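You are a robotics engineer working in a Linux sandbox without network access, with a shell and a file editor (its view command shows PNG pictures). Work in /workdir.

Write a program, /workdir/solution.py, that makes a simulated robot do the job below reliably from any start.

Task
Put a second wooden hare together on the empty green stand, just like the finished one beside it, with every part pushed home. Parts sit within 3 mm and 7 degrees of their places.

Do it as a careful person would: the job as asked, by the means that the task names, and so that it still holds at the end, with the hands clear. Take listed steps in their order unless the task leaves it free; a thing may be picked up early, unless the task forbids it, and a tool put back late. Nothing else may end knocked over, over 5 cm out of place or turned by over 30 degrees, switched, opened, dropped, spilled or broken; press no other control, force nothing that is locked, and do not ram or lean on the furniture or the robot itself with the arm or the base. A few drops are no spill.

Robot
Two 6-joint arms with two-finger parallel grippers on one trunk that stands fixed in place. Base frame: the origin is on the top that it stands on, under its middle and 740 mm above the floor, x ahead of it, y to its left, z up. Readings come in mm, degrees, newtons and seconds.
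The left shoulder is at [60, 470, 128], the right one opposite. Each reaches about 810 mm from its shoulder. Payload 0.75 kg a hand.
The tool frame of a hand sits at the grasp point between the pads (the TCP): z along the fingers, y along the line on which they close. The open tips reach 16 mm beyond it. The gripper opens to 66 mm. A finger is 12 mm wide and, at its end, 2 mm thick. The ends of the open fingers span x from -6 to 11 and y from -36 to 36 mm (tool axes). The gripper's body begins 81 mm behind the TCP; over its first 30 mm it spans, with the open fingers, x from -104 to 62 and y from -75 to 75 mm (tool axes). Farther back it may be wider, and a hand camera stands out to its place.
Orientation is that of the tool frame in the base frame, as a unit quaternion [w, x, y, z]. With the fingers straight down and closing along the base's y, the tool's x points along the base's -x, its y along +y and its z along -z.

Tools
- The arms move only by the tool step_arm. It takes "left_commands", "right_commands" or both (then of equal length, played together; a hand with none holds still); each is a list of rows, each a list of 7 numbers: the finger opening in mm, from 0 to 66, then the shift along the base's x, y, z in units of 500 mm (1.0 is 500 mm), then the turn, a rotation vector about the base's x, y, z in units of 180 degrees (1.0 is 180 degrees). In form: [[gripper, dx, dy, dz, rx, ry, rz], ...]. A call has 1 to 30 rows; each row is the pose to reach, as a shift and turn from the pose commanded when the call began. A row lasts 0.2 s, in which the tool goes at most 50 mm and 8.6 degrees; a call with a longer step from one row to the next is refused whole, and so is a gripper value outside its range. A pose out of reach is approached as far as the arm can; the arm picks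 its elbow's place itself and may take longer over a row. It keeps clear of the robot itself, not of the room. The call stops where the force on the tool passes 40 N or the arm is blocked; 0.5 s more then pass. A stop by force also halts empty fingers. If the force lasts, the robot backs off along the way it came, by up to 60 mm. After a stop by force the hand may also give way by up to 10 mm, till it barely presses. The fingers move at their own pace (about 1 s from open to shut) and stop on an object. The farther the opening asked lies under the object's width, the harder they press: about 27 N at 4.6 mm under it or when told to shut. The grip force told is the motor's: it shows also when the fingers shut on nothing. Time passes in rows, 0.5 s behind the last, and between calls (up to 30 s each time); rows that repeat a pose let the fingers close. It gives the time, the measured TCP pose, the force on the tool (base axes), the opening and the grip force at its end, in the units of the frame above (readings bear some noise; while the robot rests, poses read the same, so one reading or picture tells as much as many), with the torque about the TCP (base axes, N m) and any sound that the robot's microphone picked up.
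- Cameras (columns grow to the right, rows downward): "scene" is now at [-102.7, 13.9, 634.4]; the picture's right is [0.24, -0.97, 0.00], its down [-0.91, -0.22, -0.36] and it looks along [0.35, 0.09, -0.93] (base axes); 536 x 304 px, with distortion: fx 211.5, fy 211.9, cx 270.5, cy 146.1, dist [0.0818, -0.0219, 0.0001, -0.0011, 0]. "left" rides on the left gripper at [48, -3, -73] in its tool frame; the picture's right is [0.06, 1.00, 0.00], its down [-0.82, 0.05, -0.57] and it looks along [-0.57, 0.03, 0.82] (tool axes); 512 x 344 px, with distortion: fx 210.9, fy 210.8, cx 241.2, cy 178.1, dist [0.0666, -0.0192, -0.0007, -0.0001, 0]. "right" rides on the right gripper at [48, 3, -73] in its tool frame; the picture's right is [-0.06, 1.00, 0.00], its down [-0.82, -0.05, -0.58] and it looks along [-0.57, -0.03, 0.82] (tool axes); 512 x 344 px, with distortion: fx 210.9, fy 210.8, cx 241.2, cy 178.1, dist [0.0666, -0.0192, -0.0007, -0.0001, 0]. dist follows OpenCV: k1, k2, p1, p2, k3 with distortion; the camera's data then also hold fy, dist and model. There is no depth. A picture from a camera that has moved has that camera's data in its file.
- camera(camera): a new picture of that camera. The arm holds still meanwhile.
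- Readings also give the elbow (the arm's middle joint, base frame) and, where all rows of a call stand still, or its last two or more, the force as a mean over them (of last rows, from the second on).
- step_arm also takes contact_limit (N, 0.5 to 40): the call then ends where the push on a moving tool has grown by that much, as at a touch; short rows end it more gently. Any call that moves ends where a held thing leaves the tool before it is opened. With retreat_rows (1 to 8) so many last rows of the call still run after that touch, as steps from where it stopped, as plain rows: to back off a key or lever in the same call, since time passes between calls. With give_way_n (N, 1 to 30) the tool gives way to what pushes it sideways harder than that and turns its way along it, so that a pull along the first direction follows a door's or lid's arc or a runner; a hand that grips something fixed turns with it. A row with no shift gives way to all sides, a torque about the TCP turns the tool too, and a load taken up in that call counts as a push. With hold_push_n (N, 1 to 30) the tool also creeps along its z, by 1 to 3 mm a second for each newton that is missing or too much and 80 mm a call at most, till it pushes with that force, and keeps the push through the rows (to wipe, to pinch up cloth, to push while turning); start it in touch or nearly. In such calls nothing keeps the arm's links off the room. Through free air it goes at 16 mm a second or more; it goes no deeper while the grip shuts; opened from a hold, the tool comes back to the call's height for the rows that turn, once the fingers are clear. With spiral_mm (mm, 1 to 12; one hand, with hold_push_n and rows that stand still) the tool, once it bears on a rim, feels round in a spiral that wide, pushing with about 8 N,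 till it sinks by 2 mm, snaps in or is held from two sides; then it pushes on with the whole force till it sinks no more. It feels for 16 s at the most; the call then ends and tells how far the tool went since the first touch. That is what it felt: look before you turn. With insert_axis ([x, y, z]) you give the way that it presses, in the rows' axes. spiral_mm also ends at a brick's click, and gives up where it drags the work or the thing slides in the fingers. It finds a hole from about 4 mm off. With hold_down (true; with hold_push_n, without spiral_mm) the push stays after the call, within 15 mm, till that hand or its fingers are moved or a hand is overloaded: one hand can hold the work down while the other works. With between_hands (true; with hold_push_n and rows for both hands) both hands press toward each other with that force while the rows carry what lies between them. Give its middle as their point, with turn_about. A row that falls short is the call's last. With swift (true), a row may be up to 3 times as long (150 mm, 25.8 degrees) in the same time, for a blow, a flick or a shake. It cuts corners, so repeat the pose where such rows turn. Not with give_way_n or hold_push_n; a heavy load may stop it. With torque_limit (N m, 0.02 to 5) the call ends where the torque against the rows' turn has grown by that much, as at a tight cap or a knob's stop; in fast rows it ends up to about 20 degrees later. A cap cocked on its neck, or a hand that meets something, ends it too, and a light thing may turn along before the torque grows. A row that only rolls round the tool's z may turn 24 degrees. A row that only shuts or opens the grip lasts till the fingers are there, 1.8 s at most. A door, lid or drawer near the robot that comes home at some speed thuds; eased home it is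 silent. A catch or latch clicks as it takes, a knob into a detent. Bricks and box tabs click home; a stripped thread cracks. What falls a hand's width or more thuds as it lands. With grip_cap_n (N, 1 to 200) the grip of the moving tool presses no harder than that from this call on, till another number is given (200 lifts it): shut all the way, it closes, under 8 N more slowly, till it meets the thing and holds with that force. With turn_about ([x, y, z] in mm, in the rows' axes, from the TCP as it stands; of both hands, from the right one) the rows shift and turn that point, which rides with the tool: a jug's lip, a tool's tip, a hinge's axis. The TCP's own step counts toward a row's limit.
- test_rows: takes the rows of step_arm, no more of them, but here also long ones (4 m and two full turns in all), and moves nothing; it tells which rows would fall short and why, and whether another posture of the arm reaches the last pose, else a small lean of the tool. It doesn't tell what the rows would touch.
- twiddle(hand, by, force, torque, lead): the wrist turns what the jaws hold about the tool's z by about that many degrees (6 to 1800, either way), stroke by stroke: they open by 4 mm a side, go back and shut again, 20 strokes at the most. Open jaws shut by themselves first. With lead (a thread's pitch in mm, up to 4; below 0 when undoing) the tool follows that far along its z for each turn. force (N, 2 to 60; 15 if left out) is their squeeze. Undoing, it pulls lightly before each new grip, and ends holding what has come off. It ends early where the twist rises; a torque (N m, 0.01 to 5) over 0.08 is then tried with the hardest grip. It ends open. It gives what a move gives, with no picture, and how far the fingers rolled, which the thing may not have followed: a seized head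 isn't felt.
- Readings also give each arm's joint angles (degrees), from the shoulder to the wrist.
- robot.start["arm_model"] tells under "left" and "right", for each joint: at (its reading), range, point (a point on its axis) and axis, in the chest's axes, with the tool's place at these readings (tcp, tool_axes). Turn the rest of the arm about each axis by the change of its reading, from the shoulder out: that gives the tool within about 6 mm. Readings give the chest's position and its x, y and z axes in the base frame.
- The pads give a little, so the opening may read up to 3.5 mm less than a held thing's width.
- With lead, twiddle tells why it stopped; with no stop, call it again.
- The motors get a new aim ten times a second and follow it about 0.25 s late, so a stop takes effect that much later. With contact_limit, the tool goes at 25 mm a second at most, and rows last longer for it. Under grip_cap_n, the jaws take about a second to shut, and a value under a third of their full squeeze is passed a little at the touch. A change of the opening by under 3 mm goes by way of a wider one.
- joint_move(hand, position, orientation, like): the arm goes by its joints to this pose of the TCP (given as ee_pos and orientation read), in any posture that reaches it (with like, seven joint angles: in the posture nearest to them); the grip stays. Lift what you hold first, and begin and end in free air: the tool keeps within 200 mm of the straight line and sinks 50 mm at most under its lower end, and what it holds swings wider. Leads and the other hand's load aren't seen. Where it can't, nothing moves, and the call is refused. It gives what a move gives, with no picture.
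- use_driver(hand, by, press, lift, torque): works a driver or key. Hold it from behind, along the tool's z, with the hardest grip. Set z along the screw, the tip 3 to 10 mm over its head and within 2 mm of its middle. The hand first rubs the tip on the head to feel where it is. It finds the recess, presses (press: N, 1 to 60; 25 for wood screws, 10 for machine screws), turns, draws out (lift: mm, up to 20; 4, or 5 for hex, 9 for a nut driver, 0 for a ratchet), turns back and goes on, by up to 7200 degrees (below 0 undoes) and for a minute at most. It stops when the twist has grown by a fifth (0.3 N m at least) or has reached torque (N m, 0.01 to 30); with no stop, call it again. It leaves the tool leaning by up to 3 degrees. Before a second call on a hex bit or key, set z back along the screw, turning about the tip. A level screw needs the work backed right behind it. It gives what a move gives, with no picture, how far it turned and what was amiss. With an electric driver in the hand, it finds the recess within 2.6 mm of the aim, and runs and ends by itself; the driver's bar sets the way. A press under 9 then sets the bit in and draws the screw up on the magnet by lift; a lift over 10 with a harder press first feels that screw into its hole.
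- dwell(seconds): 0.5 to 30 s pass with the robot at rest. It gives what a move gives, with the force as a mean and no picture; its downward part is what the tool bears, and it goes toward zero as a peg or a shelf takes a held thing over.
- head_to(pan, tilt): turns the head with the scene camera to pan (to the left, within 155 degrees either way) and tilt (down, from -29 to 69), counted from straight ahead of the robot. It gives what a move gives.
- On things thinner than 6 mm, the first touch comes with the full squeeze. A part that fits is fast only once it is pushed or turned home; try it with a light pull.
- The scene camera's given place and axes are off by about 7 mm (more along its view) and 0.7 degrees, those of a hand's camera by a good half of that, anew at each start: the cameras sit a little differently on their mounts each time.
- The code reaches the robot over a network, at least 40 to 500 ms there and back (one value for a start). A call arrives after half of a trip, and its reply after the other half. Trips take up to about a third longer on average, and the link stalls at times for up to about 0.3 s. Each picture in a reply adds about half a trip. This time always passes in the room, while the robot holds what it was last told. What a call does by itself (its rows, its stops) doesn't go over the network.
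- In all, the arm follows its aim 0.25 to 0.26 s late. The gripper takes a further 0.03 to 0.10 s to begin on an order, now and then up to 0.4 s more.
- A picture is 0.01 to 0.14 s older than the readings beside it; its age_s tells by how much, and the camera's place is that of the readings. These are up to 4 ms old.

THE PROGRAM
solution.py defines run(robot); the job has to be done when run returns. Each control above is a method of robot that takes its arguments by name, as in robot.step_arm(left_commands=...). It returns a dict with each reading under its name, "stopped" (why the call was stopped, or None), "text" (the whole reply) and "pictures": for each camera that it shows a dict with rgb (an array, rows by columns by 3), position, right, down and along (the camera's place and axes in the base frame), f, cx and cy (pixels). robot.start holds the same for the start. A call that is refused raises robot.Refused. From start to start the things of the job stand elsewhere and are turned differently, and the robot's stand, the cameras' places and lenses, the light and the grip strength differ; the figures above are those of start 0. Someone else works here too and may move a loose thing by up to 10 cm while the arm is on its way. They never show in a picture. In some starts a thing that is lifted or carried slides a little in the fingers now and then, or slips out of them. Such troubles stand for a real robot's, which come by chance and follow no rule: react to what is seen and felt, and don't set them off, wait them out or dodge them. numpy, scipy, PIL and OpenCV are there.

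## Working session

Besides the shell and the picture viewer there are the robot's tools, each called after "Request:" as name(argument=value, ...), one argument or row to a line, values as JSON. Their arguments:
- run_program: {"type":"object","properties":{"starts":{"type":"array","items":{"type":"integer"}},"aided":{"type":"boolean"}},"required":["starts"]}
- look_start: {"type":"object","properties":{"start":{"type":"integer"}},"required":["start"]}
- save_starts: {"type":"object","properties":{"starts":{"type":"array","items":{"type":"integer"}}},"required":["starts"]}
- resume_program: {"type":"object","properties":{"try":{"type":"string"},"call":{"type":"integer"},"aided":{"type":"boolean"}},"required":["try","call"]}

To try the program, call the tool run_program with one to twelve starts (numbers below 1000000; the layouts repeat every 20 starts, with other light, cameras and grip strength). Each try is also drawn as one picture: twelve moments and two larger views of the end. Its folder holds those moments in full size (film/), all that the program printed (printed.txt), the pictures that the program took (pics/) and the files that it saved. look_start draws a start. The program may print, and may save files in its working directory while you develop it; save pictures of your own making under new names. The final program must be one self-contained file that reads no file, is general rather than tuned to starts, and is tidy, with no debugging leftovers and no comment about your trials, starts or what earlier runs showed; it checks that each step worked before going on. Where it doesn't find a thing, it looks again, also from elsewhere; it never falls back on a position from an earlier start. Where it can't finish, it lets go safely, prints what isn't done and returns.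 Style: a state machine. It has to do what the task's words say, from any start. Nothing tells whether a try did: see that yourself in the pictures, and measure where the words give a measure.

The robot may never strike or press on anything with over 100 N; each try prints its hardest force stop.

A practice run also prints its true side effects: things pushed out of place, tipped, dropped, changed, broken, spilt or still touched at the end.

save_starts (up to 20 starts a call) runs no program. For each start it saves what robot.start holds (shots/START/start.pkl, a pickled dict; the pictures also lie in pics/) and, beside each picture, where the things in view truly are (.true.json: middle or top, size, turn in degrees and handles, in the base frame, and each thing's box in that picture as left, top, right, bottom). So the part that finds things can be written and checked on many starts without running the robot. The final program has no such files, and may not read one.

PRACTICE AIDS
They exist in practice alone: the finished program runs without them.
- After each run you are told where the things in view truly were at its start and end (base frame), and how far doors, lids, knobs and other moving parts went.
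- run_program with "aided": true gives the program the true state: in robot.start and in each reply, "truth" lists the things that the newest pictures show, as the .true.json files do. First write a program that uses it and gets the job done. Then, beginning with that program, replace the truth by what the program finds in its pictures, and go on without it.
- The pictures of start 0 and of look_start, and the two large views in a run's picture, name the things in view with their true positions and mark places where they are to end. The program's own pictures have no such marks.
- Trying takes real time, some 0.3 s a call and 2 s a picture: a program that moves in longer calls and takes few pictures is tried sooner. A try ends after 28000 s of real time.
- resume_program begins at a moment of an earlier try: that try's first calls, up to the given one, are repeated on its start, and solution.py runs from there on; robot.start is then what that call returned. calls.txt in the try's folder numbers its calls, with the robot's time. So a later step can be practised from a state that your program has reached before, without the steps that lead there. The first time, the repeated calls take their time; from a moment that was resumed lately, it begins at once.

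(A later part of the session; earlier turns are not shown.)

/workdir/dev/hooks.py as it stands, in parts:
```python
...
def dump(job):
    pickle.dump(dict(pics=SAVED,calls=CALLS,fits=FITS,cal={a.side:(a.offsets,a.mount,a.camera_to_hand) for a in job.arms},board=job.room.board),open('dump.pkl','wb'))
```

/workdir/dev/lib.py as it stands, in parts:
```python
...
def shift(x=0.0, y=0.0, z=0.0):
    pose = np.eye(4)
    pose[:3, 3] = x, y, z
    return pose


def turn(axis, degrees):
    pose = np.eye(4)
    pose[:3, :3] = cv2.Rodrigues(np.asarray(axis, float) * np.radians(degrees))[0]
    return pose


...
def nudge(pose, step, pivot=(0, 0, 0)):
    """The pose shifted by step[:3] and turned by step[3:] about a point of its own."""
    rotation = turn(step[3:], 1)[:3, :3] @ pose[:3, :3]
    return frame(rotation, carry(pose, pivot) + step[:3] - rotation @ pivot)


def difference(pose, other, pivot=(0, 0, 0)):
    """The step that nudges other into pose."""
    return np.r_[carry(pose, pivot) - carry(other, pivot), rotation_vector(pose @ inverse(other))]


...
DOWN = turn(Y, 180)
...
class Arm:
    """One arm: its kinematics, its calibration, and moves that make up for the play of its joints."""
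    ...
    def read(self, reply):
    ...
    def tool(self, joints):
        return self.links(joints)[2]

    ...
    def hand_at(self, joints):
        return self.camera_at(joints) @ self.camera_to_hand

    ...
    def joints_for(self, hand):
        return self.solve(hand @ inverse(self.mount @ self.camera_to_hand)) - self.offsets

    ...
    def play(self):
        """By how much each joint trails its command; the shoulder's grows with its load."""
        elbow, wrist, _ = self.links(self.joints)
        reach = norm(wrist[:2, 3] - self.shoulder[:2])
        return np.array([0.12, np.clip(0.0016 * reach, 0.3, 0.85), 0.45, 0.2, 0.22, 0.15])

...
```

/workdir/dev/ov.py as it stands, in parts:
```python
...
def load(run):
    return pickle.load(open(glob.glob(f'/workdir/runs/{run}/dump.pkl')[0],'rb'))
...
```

```bash
cd /workdir; cat src/f_room.py dev/x1.py dev/hooks.py dev/ov.py dev/sim.py dev/build.py
```

```text
# ---------------------------------------------------------------- the room and the planning

Plan = namedtuple("Plan", "cost arm grasp opening target")
TABLE = Shape([(box(-900, 900, -1200, 1200, -50, 0), WOOD)])
TABLE.skin = np.zeros((0, 3))
APPROACH = 45.0


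class Part:
    """A loose part: where it lies, or how it sits in a hand."""

    def __init__(self, kind, pose):
        self.kind, self.pose, self.in_hand = kind, pose, None

    @property
    def middle(self):
        return carry(self.pose, self.kind.shape.middle)


class Room:
    """What is known to stand where, and the plans that keep clear of it."""

    def __init__(self, arms):
        self.arms = arms
        self.stand = self.board = self.model = None
        self.loose, self.fitted = [], []
        self.hare = STAND

    def add_to_hare(self, kind, seat):
        self.fitted.append((kind, seat))
        self.hare = joined([(STAND, np.eye(4))] + [(kind.shape, seat) for kind, seat in self.fitted])

    def floor(self):
        return [(TABLE, np.eye(4))] + [(BOARD, self.board)] * (self.board is not None)

    def things(self, without=None):
        standing = [(self.hare, self.stand), (FINISHED_HARE, self.model)]
        standing += [(part.kind.shape, part.pose) for part in self.loose if part is not without and part.in_hand is None]
        return [thing for thing in standing if thing[1] is not None]

    def obstacles(self, arm, without=None):
        other, = (other for other in self.arms if other is not arm)
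        bases = [(ARM_BASE, shift(*each.shoulder[:2])) for each in self.arms]
        return self.floor() + self.things(without) + [(TRUNK, np.eye(4))] + bases + other.shapes()

    def support(self, points):
        """Height of the table or the board under each point."""
        on_board = (np.abs(carry(inverse(self.board), points)[..., :2]) < BOARD.high[:2]).all(-1)
        return on_board * BOARD_TOP

    def posture_cost(self, arm, hands):
        """What it costs to bring the hand to these poses; inf where it cannot."""
        postures = [arm.joints_for(hand) for hand in hands]
        slack = min(arm.slack(joints) for joints in postures)
        if slack < 3 or np.ptp(postures, axis=0).max() > 90:
            return np.inf
        return max(0, 1 - slack / 20) * 2

    def tightness(self, arm, hand, opening, obstacles):
        """What it costs to have the hand come to a pose along its fingers, between these things."""
        floor = clearance(hand_shapes(hand, opening), obstacles[:2], 2)
        gap = 8.0
        for back in (0, 15, APPROACH):
            shapes = hand_shapes(hand @ shift(z=-back), opening)
            gap = min(gap, clearance(shapes[:1], obstacles[2:], 8), clearance(shapes[1:], obstacles, 14) - 6)
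        return np.inf if min(gap, floor) < -2 else (1 - gap / 8) ** 2 * 4 + max(0, 1 - floor) * 4

    def picking(self, arm, part, pose, grasp):
        """Cost and finger opening for taking up a part from a pose."""
        hand = pose @ grasp.hand
        cost = self.posture_cost(arm, [hand, hand @ shift(z=-APPROACH), shift(z=30) @ hand])
        if np.isinf(cost):
            return cost, 0
        obstacles = self.obstacles(arm, part)
        best = np.inf, 0
        for spare, extra in ((18, 0), (11, 0.6), (7, 1.5)):
            if best[0] > extra:
                opening = min(grasp.width + spare, MAX_OPENING)
                best = min(best, (self.tightness(arm, hand, opening, obstacles) + extra, opening))
        return cost + best[0], best[1]

    def fitting(self, arm, part, target, grasp):
        """Cost of bringing a part to its seat with this grasp."""
        kind, hand = part.kind, target @ grasp.hand
        hover = shift(*(-(kind.travel + 15) * self.way(kind, target))) @ hand
        cost = self.posture_cost(arm, [hand, hover, hand @ shift(z=-APPROACH)])
        if np.isinf(cost):
            return cost
        obstacles = self.obstacles(arm, part)
        others = [thing for thing in obstacles if thing[0] is not self.hare]
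        floor = clearance(hand_shapes(hand, grasp.width + 5), [(self.hare, self.stand)], 2)
        return cost + self.tightness(arm, hand, grasp.width + 5, others) + (np.inf if floor < -1 else max(0, 1 - floor) * 3)

    def way(self, kind, target):
        """The direction in which a part goes into its seat."""
        return -Z if kind.way[2] else target[:3, :3] @ kind.way

    def targets(self, kind):
        """The free seats of a kind of part, each with the poses that fill it."""
        taken = [id(seat) for _, seat in self.fitted]
        return [seat @ twin for seat in kind.seats if id(seat) not in taken for twin in kind.symmetries]

    def direct_plan(self, part, pose, limit=np.inf):
        """The best way to take a part from a pose straight to a free seat, or None."""
        options = []
        for arm in self.arms:
            for grasp in part.kind.grasps:
                hand = pose @ grasp.hand
                pick = self.posture_cost(arm, [hand]) if hand[2, 2] < -0.3 else np.inf
                for target in self.targets(part.kind) if np.isfinite(pick) else ():
                    put = self.posture_cost(arm, [self.stand @ target @ grasp.hand])
                    options.append(Plan(grasp.cost + pick + put, arm, grasp, 0, target))
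        best = None
        for option in sorted(options, key=lambda plan: plan.cost):
            if option.cost >= limit:
                break
            cost, opening = self.picking(option.arm, part, pose, option.grasp)
            cost += option.grasp.cost
            if cost < limit:
                cost += self.fitting(option.arm, part, self.stand @ option.target, option.grasp)
            if cost < limit:
                best, limit = option._replace(cost=cost, opening=opening), cost
        return best

    def route(self, arm, goal, margin=15.0):
        """Postures that lead to the goal clear of everything, or None."""
        def raised(joints, height):
            hand = arm.hand_at(joints)
            inward = unit(np.r_[(arm.shoulder - hand[:3, 3])[:2], 0])
            for pull in range(0, 200, 20):
                lifted = arm.joints_for(shift(*(height * Z + pull * inward)) @ hand)
                if lifted[2] > 30:
                    lifted[5] = joints[5] if abs(lifted[5] - joints[5]) > 90 else lifted[5]
                    return lifted.clip(JOINT_RANGE[:, 0] + 3, JOINT_RANGE[:, 1] - 3)
            return joints

        def clear(a, b):
            sweep = np.abs(b - a) @ [9, 8, 7, 4, 4, 2]
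            for share in np.random.default_rng(0).permutation(np.linspace(0, 1, int(sweep / 20) + 2)):
                shapes = arm.shapes(a + (b - a) * share)
                need = min(margin, *(gap + norm(difference(shapes[0][1], hand)[:3]) / 8 for hand, gap in ends))
                if clearance(shapes, obstacles, need) < need:
                    return False
            return True

        obstacles = self.obstacles(arm)
        ends = [(arm.hand_at(joints), clearance(arm.shapes(joints), obstacles) - 2) for joints in (arm.joints, goal)]
        if clear(arm.joints, goal):
            return [goal]
        heights = (0, 40, 80, 130, 190, 250)
        ups = {h: raised(arm.joints, h) if h else arm.joints for h in heights}
        downs = {h: raised(goal, h) if h else goal for h in heights}
        can_rise = lru_cache(None)(lambda h: not h or clear(arm.joints, ups[h]))
        can_sink = lru_cache(None)(lambda h: not h or clear(downs[h], goal))
        for up, down in sorted(((a, b) for a in heights for b in heights), key=sum)[1:]:
            if can_rise(up) and can_sink(down) and clear(ups[up], downs[down]):
                return [ups[up]] * (up > 0) + [downs[down]] * (down > 0) + [goal]
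        return None

    def travel(self, arm, hand, margin=15.0):
        goal = arm.joints_for(hand)
        route = self.route(arm, goal, margin) if arm.slack(goal) > 0 else None
        if route is None:
            raise Blocked("no clear way")
        stopped = arm.follow(route)
        if stopped:
            raise Blocked(stopped)
class Job:
    def __init__(self,robot):
        self.robot=robot; self.arms=[Arm(robot,'left'),Arm(robot,'right')]; self.room=Room(self.arms); self.survey=[]
    def park(self,arm):
        self.room.travel(arm,shift(330,-arm.sign*430,250)@turn(Z,0)@DOWN)
    def calibrate(self):
        room=self.room; sightings=[]
        for arm in self.arms: self.park(arm)
        for arm in self.arms:
            first=arm.look(); arm.find_fingers([first]); pics=[first]
            for dx,dy,az,el,dist in ((20,-220,10,75,290),(0,-150,90,60,280),(0,0,60,50,250),(0,0,130,45,250),(40,-40,185,60,260),(30,-170,180,75,280),(0,0,90,85,240),(0,0,20,55,220)):
                target=carry(room.stand,[dx,dy*arm.sign,10])
                try: room.travel(arm,arm.viewpoint(target,az*arm.sign,el,dist),30)
                except Blocked as e: log('skip view',arm.side,az,el,e); continue
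                p=arm.look(); pics.append(p)
                found=best_fit([p],STAND,scattered(room.stand,12),stiffness((15,15,15,4,4,4)),[(FINISHED_HARE,room.model)],(20,14,9,5,3,2,1.5))
                note_fit('cal',[p],'stand',found,room.stand)
                if found.score>.35 and found.count>60:
                    cov=np.linalg.inv(found.information+stiffness([50]*6))*2+np.diag([.3,.3,.3,.15,.15,.15])**2
                    sightings.append((arm,p.joints,inverse(p.pose)@found.pose,np.linalg.cholesky(np.linalg.inv(cov)).T))
            arm.find_fingers(pics); self.survey+=[(arm,p) for p in pics]
            stand=calibrate(self.arms,sightings,room.stand)
            self.park(arm)
        log('stand',pstr(stand),'truth',pstr(room.stand))
        self.truth_to_world=stand@inverse(room.stand); room.stand=stand
        for arm in self.arms: log(arm.side,arm.offsets,difference(arm.mount,arm.nominal_mount),difference(arm.mount@arm.camera_to_hand,TOOL_TO_HAND))
        for a,j,s,w in sightings: log('  res',a.side,difference(a.camera_at(j)@s,stand,STAND.middle))
        for a,p in self.survey: SAVED[p.index]['pose']=a.place(p).pose; SAVED[p.index]['hand']=p.riders[0][1]
    def see_loose(self,part,pics,wide=False):
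        room=self.room; sh=part.kind.shape; before=part.pose; others=room.things(part)
        flat=angle_between(part.pose[:3,2],Z)<1.5
        prior=stiffness((10,10,1,.7,.7,10) if flat else (10,10,4,10,10,10))
        if wide: found=best_fit(pics,sh,scattered(part.pose,5),prior,others,(9,6,4,2.5,1.5,1.5))
        else: found=fit(pics,sh,part.pose,prior,others,(4,2.5,1.5,1.5))
        note_fit('loose',pics,part.kind.name,found,before); part.pose=found.pose
        return found
    def see_held(self,arm,p,spread=(1,.4,1,1.5,4,1.5),reaches=(5,3,2,1.5,1.5)):
        part=arm.load; hand=arm.hand; before=hand@part.in_hand
        found=fit([p],part.kind.shape,before,stiffness(spread,hand),self.room.things(part),reaches)
        note_fit('held',[p],part.kind.name,found,before); part.in_hand=inverse(hand)@found.pose; part.pose=found.pose
        return found
    def see_hare(self,arm,p,reaches=(6,4,2.5,1.5,1.5)):
        room=self.room; before=room.stand
        others=[t for t in room.things() if t[0] is not room.hare]+arm.shapes()[4:]
        expected=shift(*before[:2,3])@turn(Z,heading(before))
        found=fit([p],room.hare,before,stiffness((3,3,1,.3,.3,2)),others,reaches,expected)
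        note_fit('hare',[p],str(len(room.fitted)),found,before); room.stand=found.pose
        return found
    def pick(self,part,plan):
        arm,room,grasp=plan.arm,self.room,plan.grasp
        arm.grip=plan.opening
        room.travel(arm,part.pose@grasp.hand@shift(z=-APPROACH))
        pics=[arm.look()]; found=self.see_loose(part,pics,True)
        if found.score<.15: log('NOT THERE'); return False
        arm.glide(part.pose@grasp.hand@shift(z=-18),20)
        pics.append(arm.look()); self.see_loose(part,pics)
        hand=part.pose@grasp.hand
        arm.settle(hand@shift(z=-18),spread=(1,1,3,1.5,1.5,1.5),axes=hand,tries=3)
        arm.glide(hand,5,pace=10)
        e=arm.settle(hand,spread=(1,.8,.8,1.5,1.5,1.5),axes=hand,tries=4)
        log('at grasp',e,difference(arm.hand,hand))
        was=arm.hand; arm.set_grip(0); log('closed',arm.opening,'of',grasp.width,arm.reply[arm.side+'_gripper_force'],difference(arm.hand,hand))
        if abs(arm.opening-grasp.width)>5: log('BAD GRIP'); arm.set_grip(plan.opening); arm.glide(hand@shift(z=-APPROACH)); return False
        p=arm.look(); hand=arm.hand; arm.load=part; cands=[]
        for h in (hand,was):
            ih=inverse(h)@part.pose; ih[1,3]-=(ih@grasp.hand)[1,3]; cands.append(hand@ih)
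        found=best_fit([p],part.kind.shape,cands,stiffness((2,1,1,3,3,4),hand),room.things(part),(8,5,3,2,1.5,1.5),1)
        note_fit('grip',[p],part.kind.name,found,part.pose); part.in_hand=inverse(hand)@found.pose
        log('   in hand vs plan',difference(part.in_hand,inverse(grasp.hand),part.kind.shape.middle))
        arm.glide(shift(z=30)@arm.hand,pace=15)
        self.see_held(arm,arm.look())
        return True
    def insert(self,part,plan):
        arm,room,kind=plan.arm,self.room,part.kind
        def goal(out):
            t=room.stand@plan.target
            return shift(*(-out*room.way(kind,t)))@t
        def error(out):
            t=goal(out); return difference(arm.hand@part.in_hand,t,kind.joint)
        room.travel(arm,goal(kind.travel+15)@inverse(part.in_hand))
        way=room.way(kind,room.stand@plan.target); along=int(np.argmax(np.abs(way)))
        spread=np.array([.5,.5,.5,1,1,1.]); spread[along]=1
        def settle(out): return arm.settle(goal(out)@inverse(part.in_hand),carry(part.in_hand,kind.joint),spread)
        def see():
            p=arm.look(); self.see_hare(arm,p); self.see_held(arm,p)
        for attempt in range(4):
            see()
            arm.glide(goal(kind.travel+3)@inverse(part.in_hand),5,pace=10)
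            for k in range(3):
                e=settle(kind.travel+2.5); see(); log('align',round(e,2),error(kind.travel+2.5))
                if np.abs(error(kind.travel+2.5)/spread).max()<1.3: break
            arm.glide(goal(kind.travel-5)@inverse(part.in_hand),2,pace=3,pressing=True,rest=2)
            log('probe',error(kind.travel),'F',arm.force); see(); log('   seen',error(kind.travel))
            if error(kind.travel)[:3]@way>2.2: break
            arm.glide(goal(kind.travel+5)@inverse(part.in_hand),5,pace=10)
        else:
            log('NO ENTRY'); return False
        arm.glide(goal(-1)@inverse(part.in_hand),3,pace=5,pressing=True,rest=2)
        log('down',error(0),'F',arm.force); see(); log('   seen',error(0))
        def pull():
            ref=arm.hand
            arm.glide(shift(*(-way*5))@ref,2,pace=3,pressing=True,rest=2); log('PULL',error(0),'F',arm.force)
            p=arm.look(); others=[t for t in room.things() if t[0] is not room.hare]+arm.shapes()[4:]
            f=best_fit([p],room.hare,[room.stand,shift(*(-way*4))@room.stand],stiffness((4,4,4,2,2,2)),others,(8,5,3,2,1.5),1)
            note_fit('PULLED',[p],str(len(room.fitted)),f,room.stand)
            arm.glide(ref,2,pace=3,pressing=True,rest=2); see()
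        if PULL: pull()
        ref=goal(0)@inverse(part.in_hand)
        for over in (5,12) if along==2 else (3,):
            arm.glide(shift(*(way*over))@ref,5,pace=5,pressing=True,rest=2)
            log('push',over,error(0),'F',arm.force,'lag',arm.lag)
        see(); log('   seen',error(0))
        if PULL and along==2: pull()
        arm.lag,lag=arm.lag.clip(-arm.play(),arm.play()),arm.lag
        arm.call([difference(arm.tool(arm.joints+arm.lag*.3),arm.tool(arm.joints+lag))]*2); arm.lag=arm.lag*.3
        log('relaxed',error(0),'F',arm.force)
        arm.set_grip(arm.opening+9); arm.load=None
        seat=min(kind.seats,key=lambda s:norm(s[:3,3]-plan.target[:3,3]))
        arm.glide(arm.hand@shift(z=-APPROACH),pace=15)
        p=arm.look(); part.in_hand=None; part.pose=goal(0); self.see_hare(arm,p)
        found=fit([p],kind.shape,goal(0),stiffness((.5,.5,4,2,2,2) if along==2 else (.5,4,.5,2,2,2)),room.things(part))
        note_fit('check',[p],kind.name,found,goal(0))
        room.loose.remove(part); room.add_to_hare(kind,seat)
        return True
def squeeze(job,arm):
    room=job.room; arm.grip=66
    opts=[shift(-10,0,68)@turn(Z,a)@DOWN@turn(Y,l) for l in (-15,0) for a in (0,180)]
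    h=min(opts,key=lambda h:room.posture_cost(arm,[room.stand@h,room.stand@h@shift(z=-45)]))
    room.travel(arm,room.stand@h@shift(z=-45)); job.see_hare(arm,arm.look())
    arm.glide(room.stand@h@shift(z=-18),10); job.see_hare(arm,arm.look())
    arm.settle(room.stand@h@shift(z=-18),spread=(2,.4,2,1,2,1.5)); arm.glide(room.stand@h,3,pace=5)
    log('SQUEEZE at',difference(arm.hand,room.stand@h),arm.force); job.see_hare(arm,arm.look())
    arm.set_grip(0,grip_cap_n=3); log('   light',arm.opening,arm.reply[arm.side+'_gripper_force'])
    for cap in (3,8,15,200):
        arm.set_grip(0,grip_cap_n=cap); log('   cap',cap,arm.opening,arm.reply[arm.side+'_gripper_force'])
    job.see_hare(arm,arm.look())
    arm.set_grip(0,grip_cap_n=3); log('   light',arm.opening,arm.reply[arm.side+'_gripper_force'])
    arm.set_grip(66,grip_cap_n=200); arm.glide(arm.hand@shift(z=-45),5,pace=15)
    log('   truth',[(t['name'],t['centre']) for t in job.robot.camera(camera='scene')['truth']+job.robot.camera(camera=arm.side)['truth'] if t['name'] in('hare arm','hare stand')])
def run(robot):
    global PULL
    job=Job(robot); room=job.room
    PULL=[t for t in robot.start['truth'] if t['name']=='hare stand'][0]['centre'][0]<200
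    try:
        for t in robot.start['truth']:
            if t['name']=='hare stand': room.stand=shift(*t['centre'][:2])
            if t['name'] in NAMES: room.loose.append(Part(NAMES[t['name']],truth_pose(t)))
        room.board=shift(5)@room.stand; room.model=shift(0,262)@room.stand
        job.calibrate(); M=job.truth_to_world
        room.board,room.model=M@room.board,M@room.model
        for p in room.loose: p.pose=M@p.pose
        last=None
        for kind in KINDS:
            for part in [p for p in room.loose if p.kind is kind]:
                for attempt in range(2):
                    if last: job.park(last)
                    plan=room.direct_plan(part,part.pose)
                    if not plan: log('== no plan',kind.name); break
                    last=plan.arm
                    log('==',kind.name,plan.arm.side,round(plan.cost,1),'open',plan.opening,pstr(part.pose),'t',plan.arm.reply['time'])
                    if job.pick(part,plan): break
                    seen=[t for t in robot.camera(camera=plan.arm.side)['truth']+robot.camera(camera='scene')['truth'] if NAMES.get(t['name']) is kind]
                    if seen: part.pose=M@truth_pose(min(seen,key=lambda t:norm(t['centre']-part.middle)))
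                if not plan or not plan.arm.load:
                    if kind in (FEET,BODY,COLLAR,HEAD): return
                    continue
                if not job.insert(part,plan): return
            if kind is ARM: squeeze(job,last)
        job.park(last)
    except Exception: log(traceback.format_exc()); print(traceback.format_exc()[-300:])
    finally: dump(job)
# ================= dev hooks
import pickle, time, traceback
np.set_printoptions(suppress=True,linewidth=220,precision=2)
LOG=open('log.txt','w'); SAVED=[]; CALLS=[]; NCALL=[0]; FITS=[]
def log(*a): print(f'[{NCALL[0]}]',*a,file=LOG,flush=True)
def pstr(T): return f'{np.round(T[:3,3],1)} h{heading(T):.1f} t{angle_between(T[:3,2],Z):.1f}'
_call=Arm.call
def call(self,rows,**o):
    r=_call(self,rows,**o); NCALL[0]+=1
    extra={k:v for k,v in r.items() if not k.startswith(('left','right','chest','head','text','time','pictures','truth')) and v}
    if extra: log('   reply',extra)
    if any(w in r['text'] for w in ('sound','click','thud','heard')): log('   SOUND',r['text'][-200:])
    return r
Arm.call=call
_look=Arm.look
def look(self):
    p=_look(self); NCALL[0]+=1; p.index=len(SAVED); p.side=self.side
    SAVED.append(dict(rgb=p.image.astype(np.uint8),focus=p.focus,centre=p.centre,lens=p.lens,joints=p.joints,opening=p.opening,side=self.side,call=NCALL[0],pose=p.pose,hand=p.riders[0][1]))
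    return p
Arm.look=look
_follow=Arm.follow
def follow(self,path,*a,**o):
    r=_follow(self,path,*a,**o)
    CALLS.append(dict(side=self.side,want=path[-1],joints=self.joints,lag=self.lag,force=self.force,moment=np.array(self.reply[self.side+'_moment']),pressing=o.get('pressing'),call=NCALL[0]))
    return r
Arm.follow=follow
NAMES={'hare feet':FEET,'hare body':BODY,'hare arm':ARM,'bow collar':COLLAR,'hare head':HEAD,'hare ear':EAR,'peg egg':EGG}
def truth_pose(t):
    k=NAMES[t['name']]
    return shift(*t['centre'])@turn(Z,t['yaw']-90)@turn(Y,t['tilt'])@shift(*-k.shape.middle)
def note_fit(tag,pictures,name,found,before):
    FITS.append(dict(tag=tag,pics=[p.index for p in pictures],name=name,pose=found.pose,score=found.score,count=found.count))
    log(f'  {tag} {name} pic{[p.index for p in pictures]} s{found.score:.2f} n{found.count} {pstr(found.pose)} moved {difference(found.pose,before).round(1)}')
def dump(job):
    pickle.dump(dict(pics=SAVED,calls=CALLS,fits=FITS,cal={a.side:(a.offsets,a.mount,a.camera_to_hand) for a in job.arms},board=job.room.board),open('dump.pkl','wb'))
from lib import *
import pickle,sys,glob
np.set_printoptions(suppress=True,linewidth=200,precision=2)
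BYNAME={k.name:k for k in KINDS}
def load(run):
    return pickle.load(open(glob.glob(f'/workdir/runs/{run}/dump.pkl')[0],'rb'))
def picture(d):
    T=d['pose']
    p=Picture(dict(rgb=d['rgb'],f=d['focus'][0],fy=d['focus'][1],cx=d['centre'][0],cy=d['centre'][1],dist=d['lens'],right=T[:3,0],down=T[:3,1],along=T[:3,2],position=T[:3,3]))
    if d.get('hand') is not None: p.riders=hand_shapes(d['hand'],d['opening'])[:2]
    p.joints,p.opening,p.side=d['joints'],d['opening'],d['side']
    return p
def shape_of(name):
    if name in BYNAME: return BYNAME[name].shape
    if name=='stand': return STAND
    order=[(k,s) for k in KINDS for s in k.seats]
    return joined([(STAND,np.eye(4))]+[(k.shape,s) for k,s in order[:int(name)]])
def draw(p,items,size=380,text='',box=None,gain=1.,lines=True):
    O=[outline(p,s,T,items,1.5) for s,T in items]
    if box is None:
        uv=p.pixels(carry(items[0][1],items[0][0].points)); c=(uv.min(0)+uv.max(0))/2; h=min((uv.max(0)-uv.min(0)).max()/2+12,170); box=(c[0]-h,c[1]-h,c[0]+h,c[1]+h)
    sc=size/(box[2]-box[0]); A=np.array([[-sc,0,box[2]*sc],[0,-sc,box[3]*sc]])
    im=cv2.warpAffine(np.clip(p.image[:,:,::-1]*gain,0,255).astype(np.uint8),A,(size,int(round(sc*(box[3]-box[1])))),flags=cv2.INTER_CUBIC)
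    if lines:
      for o,col in zip(O,[(255,255,0)]+[(0,255,255)]*30):
        for u in o.pixels@A[:,:2].T+A[:,2]: cv2.circle(im,(int(u[0]*8),int(u[1]*8)),5,col,-1,cv2.LINE_AA,3)
    cv2.putText(im,text,(3,14),0,.45,(0,255,0),1); return im
def sheet(ims,cols,name='/workdir/v/a.png'):
    H=max(i.shape[0] for i in ims); W=max(i.shape[1] for i in ims)
    ims=[cv2.copyMakeBorder(i,0,H-i.shape[0],0,W-i.shape[1],0) for i in ims]
    while len(ims)%cols: ims.append(ims[0]*0)
    cv2.imwrite(name,np.vstack([np.hstack(ims[i:i+cols]) for i in range(0,len(ims),cols)]))
if __name__=='__main__':
    ims=[]; full=False
    for a in sys.argv[2:]:
        if '_' in a: D=load(a); continue
        full=a.endswith('f'); bare=a.endswith('b'); i=int(a.rstrip('fb')); p=picture(D['pics'][i])
        F={}
        for f in D['fits']:
            if f['pics'] and f['pics'][-1]==i and f['pose'] is not None: F[f['tag']+f['name']]=f
        F=list(F.values())[::-1]
        items=[(shape_of(f['name']),f['pose']) for f in F]
        ims.append(draw(p,items,512 if full or not F else 380,f'{i} '+' '.join(f"{f['name']} {f['score']:.2f}" for f in F),(0,0,512,344) if full or not F else None,lines=not bare))
    sheet(ims,int(sys.argv[1]))
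from lib import *
import pickle,json,time
np.set_printoptions(suppress=True,linewidth=200,precision=2)
class FakeRobot:
    def __init__(s,n): s.start=pickle.load(open(f'/workdir/shots/{n}/start.pkl','rb'))
def truth(n):
    T={}
    for c in ('scene','left','right'):
        for t in json.load(open(f'/workdir/shots/{n}/pics/000_{c}.true.json'))['things']: T[(t['name'],tuple(t['centre']))]=t
    return list(T.values())
NAMES={'hare feet':FEET,'hare body':BODY,'hare arm':ARM,'bow collar':COLLAR,'hare head':HEAD,'hare ear':EAR,'peg egg':EGG}
def truth_pose(t):
    k=NAMES[t['name']]
    return shift(*t['centre'])@turn(Z,t['yaw']-90)@turn(Y,t['tilt'])@shift(*-k.shape.middle)
def make_room(n):
    r=FakeRobot(n); arms=[Arm(r,'left'),Arm(r,'right')]; room=Room(arms); T=truth(n)
    for t in T:
        if t['name']=='hare stand': room.stand=shift(*t['centre'][:2])
        if t['name'] in NAMES: room.loose.append(Part(NAMES[t['name']],truth_pose(t)))
    room.board=shift(5)@room.stand; room.model=shift(0,262)@room.stand
    for a in arms: a.joints=a.joints_for(shift(330,-a.sign*400,260)@DOWN)
    return room
import glob,sys
src=''.join(open(f).read().rstrip()+'\n\n\n' for f in sorted(glob.glob('/workdir/src/[a-z]_*.py')))
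open('/workdir/dev/lib.py','w').write(src.rstrip()+'\n')
if len(sys.argv)>1:
    extra=''.join(open('/workdir/dev/'+f).read()+'\n\n' for f in sys.argv[1:] if f!='final')
    open('/workdir/solution.py','w').write((src+extra).rstrip()+'\n')
```

View /workdir/start0/pics/000_scene.png

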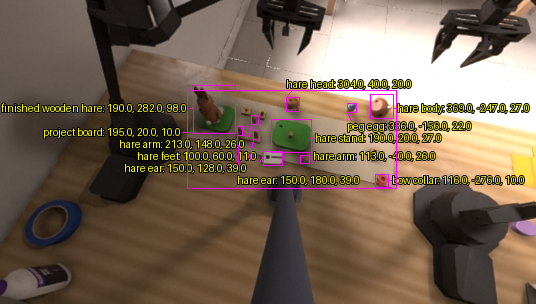

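```bash
cd /workdir/dev; python build.py; python - <<'E'
from ov import *
D=load('010_start19')
print(len(D['pics']))
for f in D['fits']:
    if f['tag']!='cal': print(f['tag'],f['name'],f['pics'],round(f['score'],2),end=' | ')
E
```

```text
182
loose feet [16] 0.74 | loose feet [16, 17] 0.73 | grip feet [18] 0.7 | held feet [19] 0.64 | hare 0 [20] 0.69 | held feet [20] 0.69 | hare 0 [21] 0.64 | held feet [21] 0.71 | hare 0 [22] 0.63 | held feet [22] 0.72 | hare 0 [23] 0.56 | held feet [23] 0.72 | hare 0 [24] 0.64 | held feet [24] 0.71 | hare 0 [25] 0.65 | held feet [25] 0.71 | hare 0 [26] 0.63 | held feet [26] 0.72 | hare 0 [27] 0.56 | held feet [27] 0.74 | hare 0 [28] 0.64 | held feet [28] 0.71 | hare 0 [29] 0.64 | held feet [29] 0.71 | hare 0 [30] 0.67 | held feet [30] 0.76 | hare 0 [31] 0.66 | held feet [31] 0.77 | PULLED 0 [32] 0.66 | hare 0 [33] 0.66 | held feet [33] 0.77 | hare 0 [34] 0.66 | held feet [34] 0.77 | PULLED 0 [35] 0.64 | hare 0 [36] 0.66 | held feet [36] 0.78 | hare 0 [37] 0.6 | check feet [37] 0.82 | loose egg [38] 0.51 | loose egg [38, 39] 0.48 | grip egg [40] 0.55 | held egg [41] 0.57 | hare 1 [42] 0.66 | held egg [42] 0.54 | hare 1 [43] 0.58 | held egg [43] 0.53 | hare 1 [44] 0.6 | held egg [44] 0.52 | hare 1 [45] 0.6 | held egg [45] 0.52 | hare 1 [46] 0.53 | held egg [46] 0.46 | hare 1 [47] 0.49 | held egg [47] 0.47 | PULLED 1 [48] 0.51 | hare 1 [49] 0.5 | held egg [49] 0.46 | hare 1 [50] 0.47 | held egg [50] 0.45 | PULLED 1 [51] 0.5 | hare 1 [52] 0.49 | held egg [52] 0.47 | hare 1 [53] 0.61 | check egg [53] 0.45 | loose body [54] 0.27 | loose body [54, 55] 0.35 | grip body [56] 0.3 | held body [57] 0.31 | hare 2 [58] 0.57 | held body [58] 0.38 | hare 2 [59] 0.52 | held body [59] 0.36 | hare 2 [60] 0.54 | held body [60] 0.36 | hare 2 [61] 0.53 |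 held body [61] 0.37 | hare 2 [62] 0.53 | held body [62] 0.37 | hare 2 [63] 0.53 | held body [63] 0.37 | hare 2 [64] 0.53 | held body [64] 0.37 | hare 2 [65] 0.53 | held body [65] 0.34 | hare 2 [66] 0.54 | held body [66] 0.35 | PULLED 2 [67] 0.52 | hare 2 [68] 0.54 | held body [68] 0.34 | hare 2 [69] 0.56 | held body [69] 0.35 | PULLED 2 [70] 0.55 | hare 2 [71] 0.55 | held body [71] 0.36 | hare 2 [72] 0.54 | check body [72] 0.36 | loose arm [73] 0.44 | loose arm [73, 74] 0.43 | grip arm [75] 0.28 | held arm [76] 0.43 | hare 3 [77] 0.57 | held arm [77] 0.48 | hare 3 [78] 0.55 | held arm [78] 0.52 | hare 3 [79] 0.55 | held arm [79] 0.53 | hare 3 [80] 0.53 | held arm [80] 0.52 | hare 3 [81] 0.53 | held arm [81] 0.48 | hare 3 [82] 0.26 | held arm [82] 0.54 | PULLED 3 [83] 0.53 | hare 3 [84] 0.53 | held arm [84] 0.53 | hare 3 [85] 0.2 | held arm [85] 0.47 | hare 3 [86] 0.5 | check arm [86] 0.39 | loose arm [87] 0.41 | loose arm [87, 88] 0.41 | grip arm [89] 0.46 | held arm [90] 0.48 | hare 4 [91] 0.51 | held arm [91] 0.55 | hare 4 [92] 0.48 | held arm [92] 0.52 | hare 4 [93] 0.43 | held arm [93] 0.57 | hare 4 [94] 0.38 | held arm [94] 0.51 | PULLED 4 [95] 0.4 | hare 4 [96] 0.36 | held arm [96] 0.51 | hare 4 [97] 0.38 | held arm [97] 0.56 | hare 4 [98] 0.46 | check arm [98] 0.66 | hare 5 [99] 0.41 | hare 5 [100] 0.37 | hare 5 [101] 0.36 | hare 5 [102] 0.36 | loose collar [103] 0.59 | loose collar [103, 104] 0.57 | grip collar [105] 0.57 | held collar [106] 0.65 | hare 5 [107] 0.55 | held collar [107] 0.61 | hare 5 [108] 0.56 | held collar [108] 0.59 | hare 5 [109] 0.55 | held collar [109] 0.59 | hare 5 [110] 0.53 | held collar [110] 0.63 | hare 5 [111] 0.51 | held collar [111] 0.57 | PULLED 5 [112] 0.53 | hare 5 [113] 0.51 | held collar [113] 0.62 | hare 5 [114] 0.5 | held collar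 [114] 0.57 | PULLED 5 [115] 0.52 | hare 5 [116] 0.52 | held collar [116] 0.6 | hare 5 [117] 0.59 | check collar [117] 0.6 | loose head [118] 0.35 | loose head [118, 119] 0.31 | grip head [120] 0.23 | held head [121] 0.28 | hare 6 [122] 0.49 | held head [122] 0.31 | hare 6 [123] 0.42 | held head [123] 0.3 | hare 6 [124] 0.41 | held head [124] 0.29 | hare 6 [125] 0.41 | held head [125] 0.29 | hare 6 [126] 0.41 | held head [126] 0.27 | hare 6 [127] 0.33 | held head [127] 0.28 | hare 6 [128] 0.42 | held head [128] 0.29 | hare 6 [129] 0.43 | held head [129] 0.29 | hare 6 [130] 0.42 | held head [130] 0.27 | hare 6 [131] 0.36 | held head [131] 0.29 | hare 6 [132] 0.35 | held head [132] 0.29 | PULLED 6 [133] 0.37 | hare 6 [134] 0.3 | held head [134] 0.3 | hare 6 [135] 0.34 | held head [135] 0.29 | PULLED 6 [136] 0.38 | hare 6 [137] 0.32 | held head [137] 0.29 | hare 6 [138] 0.37 | check head [138] 0.39 | loose ear [139] 0.45 | loose ear [139, 140] 0.43 | grip ear [141] 0.39 | held ear [142] 0.33 | hare 7 [143] 0.17 | held ear [143] 0.48 | hare 7 [144] 0.16 | held ear [144] 0.44 | hare 7 [145] 0.17 | held ear [145] 0.48 | hare 7 [146] 0.45 | held ear [146] 0.48 | hare 7 [147] 0.44 | held ear [147] 0.45 | hare 7 [148] 0.43 | held ear [148] 0.47 | hare 7 [149] 0.45 | held ear [149] 0.45 | hare 7 [150] 0.44 | held ear [150] 0.45 | hare 7 [151] 0.41 | held ear [151] 0.43 | hare 7 [152] 0.41 | held ear [152] 0.39 | PULLED 7 [153] 0.42 | hare 7 [154] 0.43 | held ear [154] 0.38 | hare 7 [155] 0.29 | held ear [155] 0.44 | PULLED 7 [156] 0.4 | hare 7 [157] 0.3 | held ear [157] 0.45 | hare 7 [158] 0.47 | check ear [158] 0.45 | loose ear [159] 0.35 | loose ear [159, 160] 0.29 | grip ear [161] 0.25 | held ear [162] 0.3 | hare 8 [163] 0.56 | held ear [163] 0.37 | hare 8 [164] 0.55 | held ear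 [164] 0.43 | hare 8 [165] 0.56 | held ear [165] 0.42 | hare 8 [166] 0.54 | held ear [166] 0.44 | hare 8 [167] 0.54 | held ear [167] 0.41 | hare 8 [168] 0.55 | held ear [168] 0.45 | hare 8 [169] 0.54 | held ear [169] 0.44 | hare 8 [170] 0.56 | held ear [170] 0.45 | hare 8 [171] 0.54 | held ear [171] 0.43 | hare 8 [172] 0.55 | held ear [172] 0.43 | hare 8 [173] 0.56 | held ear [173] 0.44 | hare 8 [174] 0.53 | held ear [174] 0.4 | hare 8 [175] 0.53 | held ear [175] 0.4 | PULLED 8 [176] 0.54 | hare 8 [177] 0.52 | held ear [177] 0.4 | hare 8 [178] 0.54 | held ear [178] 0.35 | PULLED 8 [179] 0.55 | hare 8 [180] 0.54 | held ear [180] 0.36 | hare 8 [181] 0.55 | check ear [181] 0.0 | 
```

```bash
cd /workdir/dev; python ov.py 4 010_start19 54 55 58 72 118 119 122 138 38 39 42 53
```

```text
(no output)
```

View /workdir/v/a.png

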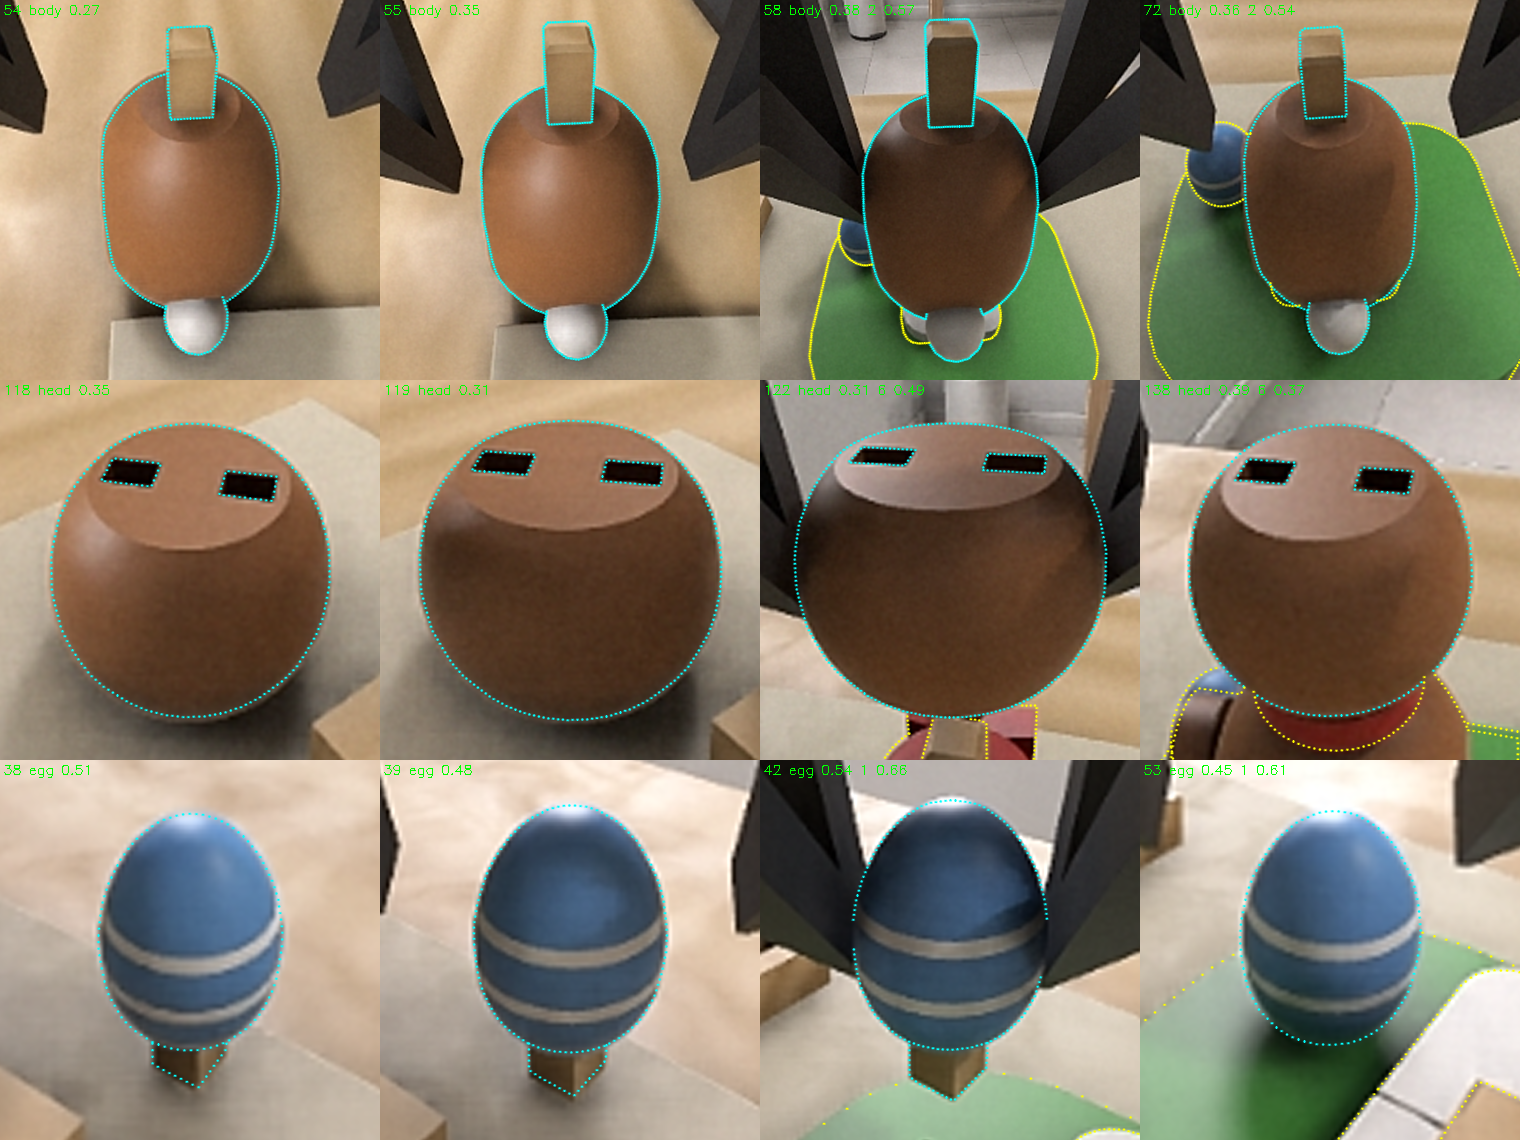

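```bash
cd /workdir/dev; cat e4.py e5.py an6.py; cat plot.py
```

```text
def run(robot):
    d=Dev(robot)
    try: main(d)
    finally: d.save()
def main(d):
    d.go('left',[330,260,260]); d.go('right',[330,-200,260])
    jgo(d,'left',*look_pose('left',(320,-100,215),-90,8,230))
    d.g['right']=40
    for a in (-90,-45,0,45,90,135,180):
        jgo(d,'right',[320,-100,150],Rz(a)@DOWN); d.go('right',*d.cmd['right']); d.cam('left',('far',a))
    jgo(d,'left',*look_pose('left',(320,-100,160),-90,5,170))
    for a in (180,135,90,45,0,-90):
        jgo(d,'right',[320,-100,150],Rz(a)@DOWN); d.go('right',*d.cmd['right']); d.cam('left',('near',a))
    jgo(d,'right',[330,-300,260],DOWN)
    jgo(d,'left',*look_pose('left',(0,0,130),-150,15,300)); d.cam('left','trunk')
    jgo(d,'left',*look_pose('left',(0,0,160),-100,15,260)); d.cam('left','trunk')
    jgo(d,'left',*look_pose('left',(60,-470,100),-120,15,600)); d.cam('left','trunk')
    for x in (140,120,100,80,60):
        for a in (0,90,180):
            jgo(d,'right',[200,-120,200],Rz(a)@DOWN)
            p=d.cmd['right'][0]; e=(np.array([x,0,15])-p)/500
            o=d.r.test_rows(right_commands=[[40,e[0],e[1],e[2],0,0,0]]) if x==140 or 1 else None
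            print(x,a,o['text'][:300].replace('\n','|'), list(o.keys()) if x==140 else '')
def run(robot):
    d=Dev(robot)
    try: main(d)
    finally: d.save()
def main(d):
    S=np.array([t for t in d.last['truth'] if t['name']=='hare stand'][0]['centre'])
    d.go('left',[330,330,280]); d.go('right',[330,-330,280])
    for k,(PL,PR) in enumerate([(([300,S[1]+30,130],Rz(-90)@DOWN),([250,-280,120],Rz(0)@Ry(-30)@DOWN)),(([330,300,250],Rz(-20)@Ry(-30)@DOWN),([230,-30,130],Rz(150)@Ry(-15)@DOWN))]):
        if k: jgo(d,'left',*PL); jgo(d,'right',*PR)
        else: jgo(d,'right',*PR); jgo(d,'left',*PL)
        q0={h:ik(h,*d.cmd[h]) for h in SG}
        for a in [1,2,2.5,2.75,3,2.7,2.4,2.1,1.8,1.5,1.2,.9,.6,.3,0,-.5,-1,-.7,-.4,-.1,.2,.5,.8,1.1,1.4,2,-1,2,-1]:
            rows={}
            for h in SG:
                p,R=fk(h,q0[h]+a*np.array([.6,-1,1,1,1,1])); p0,Ra=d.cmd[h]
                r=[66.]+[float(x) for x in np.r_[(p-p0)/500,lg(R@Ra.T)/np.pi]]
                rows[h+'_commands']=[[66.]+[x/2 for x in r[1:]],r]; d.cmd[h]=(p,R)
            d.note(d.r.step_arm(**rows),('tri',k,a))
    h='right'
    jgo(d,'left',[330,330,280],DOWN)
    jgo(d,h,[S[0]+25,S[1]-35,70],Rz(90)@DOWN); d.go(h,*d.cmd[h],g=0,hold=4)
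    def show(o): print('|'.join(l for l in o['text'].split('\n') if not l.startswith(('left','chest','head','right_elbow','right joints','right_joint')))); print('   keys',[k for k in o if not k.startswith(('left','right','chest','head'))])
    z=[0.]*7
    show(d.r.step_arm(right_commands=[[0,0,0,-(i+1)*5/500,0,0,0] for i in range(12)],contact_limit=5))
    show(d.r.step_arm(right_commands=[z]*2))
    show(d.r.step_arm(right_commands=[z]*10,hold_push_n=15))
    show(d.r.step_arm(right_commands=[z]*2))
    show(d.r.step_arm(right_commands=[z]*5,hold_push_n=15,spiral_mm=3))
    show(d.r.step_arm(right_commands=[z]*2))
    for i in range(4): show(d.r.step_arm(right_commands=[[0,0,0,-4/500,0,0,0]]))
    show(d.r.step_arm(right_commands=[[0,0,0,30/500,0,0,0]]))
    show(d.r.step_arm(right_commands=[[0,0,0,30/500,0,0,0]]))
from ov import *
from sim import FakeRobot
import glob
R=[]
for f in sorted(glob.glob('/workdir/runs/010*/dump.pkl')):
    D=pickle.load(open(f,'rb'))
    for side in ('left','right'):
        a=Arm(FakeRobot(0),side); C=[c for c in D['calls'] if c['side']==side]; rows=[]
        for p,c in zip(C,C[1:]):
            if p['pressing'] or c['pressing']: continue
            a.joints=p['joints']; d=c['want']-p['joints']; play=a.play()
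            rows.append(np.r_[d,c['joints']-c['want'],play,p['lag']])
        R.append((f.split('/')[-2][4:],side,np.array(rows)))
pickle.dump(R,open('an6.pkl','wb'))
for n,s,r in R:
    d,e=r[:,:6],r[:,6:12]; small=(np.abs(d).max(1)<6)[:,None]
    def st(m): return np.array([np.median(e[m[:,j],j]) if m[:,j].sum()>3 else np.nan for j in range(6)])
    def sd(m): return np.array([np.std(e[m[:,j],j]) if m[:,j].sum()>3 else np.nan for j in range(6)])
    print(n,s[0],len(r),'up',st((d>.03)&small),'dn',st((d<-.03)&small),'sd',sd((np.abs(d)>.03)&small))
A=np.vstack([r for _,_,r in R]); d,e,play,lag=A[:,:6],A[:,6:12],A[:,12:18],A[:,18:]
small=np.abs(d).max(1)<6
for j in range(6):
    out=[]
    for rev in (0,1):
      for lo,hi in ((.03,.1),(.1,.2),(.2,.4),(.4,1),(1,6)):
        m=small&(np.abs(d[:,j])>lo)&(np.abs(d[:,j])<=hi)&((d[:,j]*lag[:,j]<0)==rev); x=e[m,j]*np.sign(d[m,j]); out.append(f'{x.mean():+.2f}/{x.std():.2f}({m.sum()})' if m.sum()>2 else '-')
    m=small&(np.abs(d[:,j])<=.03); print(j,' '.join(out),'still',e[m,j].std().round(3))
import numpy as np,cv2
COL=[(0,0,220),(0,150,0),(220,0,0),(0,160,220),(200,0,200),(150,150,0),(0,0,0),(120,120,255)]
def plot(curves,title='',size=(300,220),xl=None,yl=None,line=True):
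    W,H=size; im=np.full((H,W,3),255,np.uint8); X=np.concatenate([c[0] for c in curves]); Y=np.concatenate([c[1] for c in curves])
    x0,x1=xl or (X.min(),X.max()); y0,y1=yl or (Y.min(),Y.max())
    f=lambda x,y:(int(30+(x-x0)/(x1-x0+1e-9)*(W-40)),int(H-18-(y-y0)/(y1-y0+1e-9)*(H-36)))
    for y in np.linspace(y0,y1,5): cv2.line(im,f(x0,y),f(x1,y),(220,220,220)); cv2.putText(im,f'{y:.2g}',(0,f(x0,y)[1]+3),0,.33,(0,0,0))
    for x in np.linspace(x0,x1,5): cv2.line(im,f(x,y0),f(x,y1),(220,220,220)); cv2.putText(im,f'{x:.3g}',(f(x,y0)[0]-10,H-4),0,.33,(0,0,0))
    for k,(x,y) in enumerate(curves):
        P=[f(a,b) for a,b in zip(x,y)]
        for p in P: cv2.circle(im,p,2 if line else 1,COL[k%8],-1)
        if line: cv2.polylines(im,[np.array(P)],False,COL[k%8],1,cv2.LINE_AA)
    cv2.putText(im,title,(35,12),0,.45,(0,0,0)); return im
```

```bash
cd /workdir/dev; cat > e6.py <<'E'
def run(robot):
    arms=[Arm(robot,'left'),Arm(robot,'right')]; R=[]; rng=np.random.default_rng(1)
    cmd={a.side:a.joints.copy() for a in arms}
    def send(paths):
        kw={}
        for a in arms:
            o=a.tool(cmd[a.side]); rows=[difference(a.tool(q),o) for q in paths[a.side]]
            kw[a.side+'_commands']=[[66.,*map(float,np.r_[r[:3]/500,r[3:]/180])] for r in rows]; cmd[a.side]=paths[a.side][-1]
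        r=robot.step_arm(**kw)
        for a in arms: a.read(r)
    M={'one':None,'slow':None,'d1':[1.6,-1.4,1.2,-1,.8,-.6,0],'d2':np.repeat([1.6,-1.35,1.1,-.85,.6,0],2)[:-1],'d3':[2.6,-2.3,2,-1.7,1.4,-1.1,.8,-.5,0],'d4':np.repeat([2.2,-1.8,1.4,-1,.6,0],2)[:-1],'d5':[1.3,1.3,-1,-1,0]}
    for k,H in enumerate([{'left':shift(230,150,230)@turn(Z,-20)@DOWN@turn(Y,-15),'right':shift(230,-150,230)@turn(Z,20)@DOWN}]):
        goal={a.side:a.joints_for(H[a.side]) for a in arms}
        send({a.side:[cmd[a.side]+(goal[a.side]-cmd[a.side])*(i+1)/16 for i in range(16)] for a in arms})
        for name,m in M.items():
            base={a.side:a.hand for a in arms}
            for t in range(16):
                step=np.r_[rng.normal(size=3)*[1.5,1.5,3],rng.normal(size=3)*.6]; paths={}; want={}
                for a in arms:
                    w=want[a.side]=a.joints_for(nudge(base[a.side],step)); lag=cmd[a.side]-a.joints; play=a.play()
                    if m is None:
                        if t==0: a.bias=np.zeros(6) if name=='one' else a.bias
                        own=(lag-a.bias).clip(-play,play); a.bias=lag-own
                        aim=w+a.bias+np.sign(w-a.joints)*play
                        first=a.joints+a.bias+np.sign(w-a.joints)*play
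                        paths[a.side]=[aim] if name=='one' else [first+(aim-first)*x for x in (0,.3,.6,.8,.93,1)]
                    else: paths[a.side]=[w+lag+play*x for x in m]
                before={a.side:a.joints for a in arms}; send(paths)
                for a in arms:
                    R.append(dict(m=name,t=t,side=a.side,before=before[a.side],want=want[a.side],joints=a.joints,cmd=cmd[a.side],err=difference(a.hand,a.hand_at(want[a.side])),play=a.play(),force=a.force))
    pickle.dump(R,open('r.pkl','wb'))
E
python build.py hooks.py e6.py
```

```text
(no output)
```

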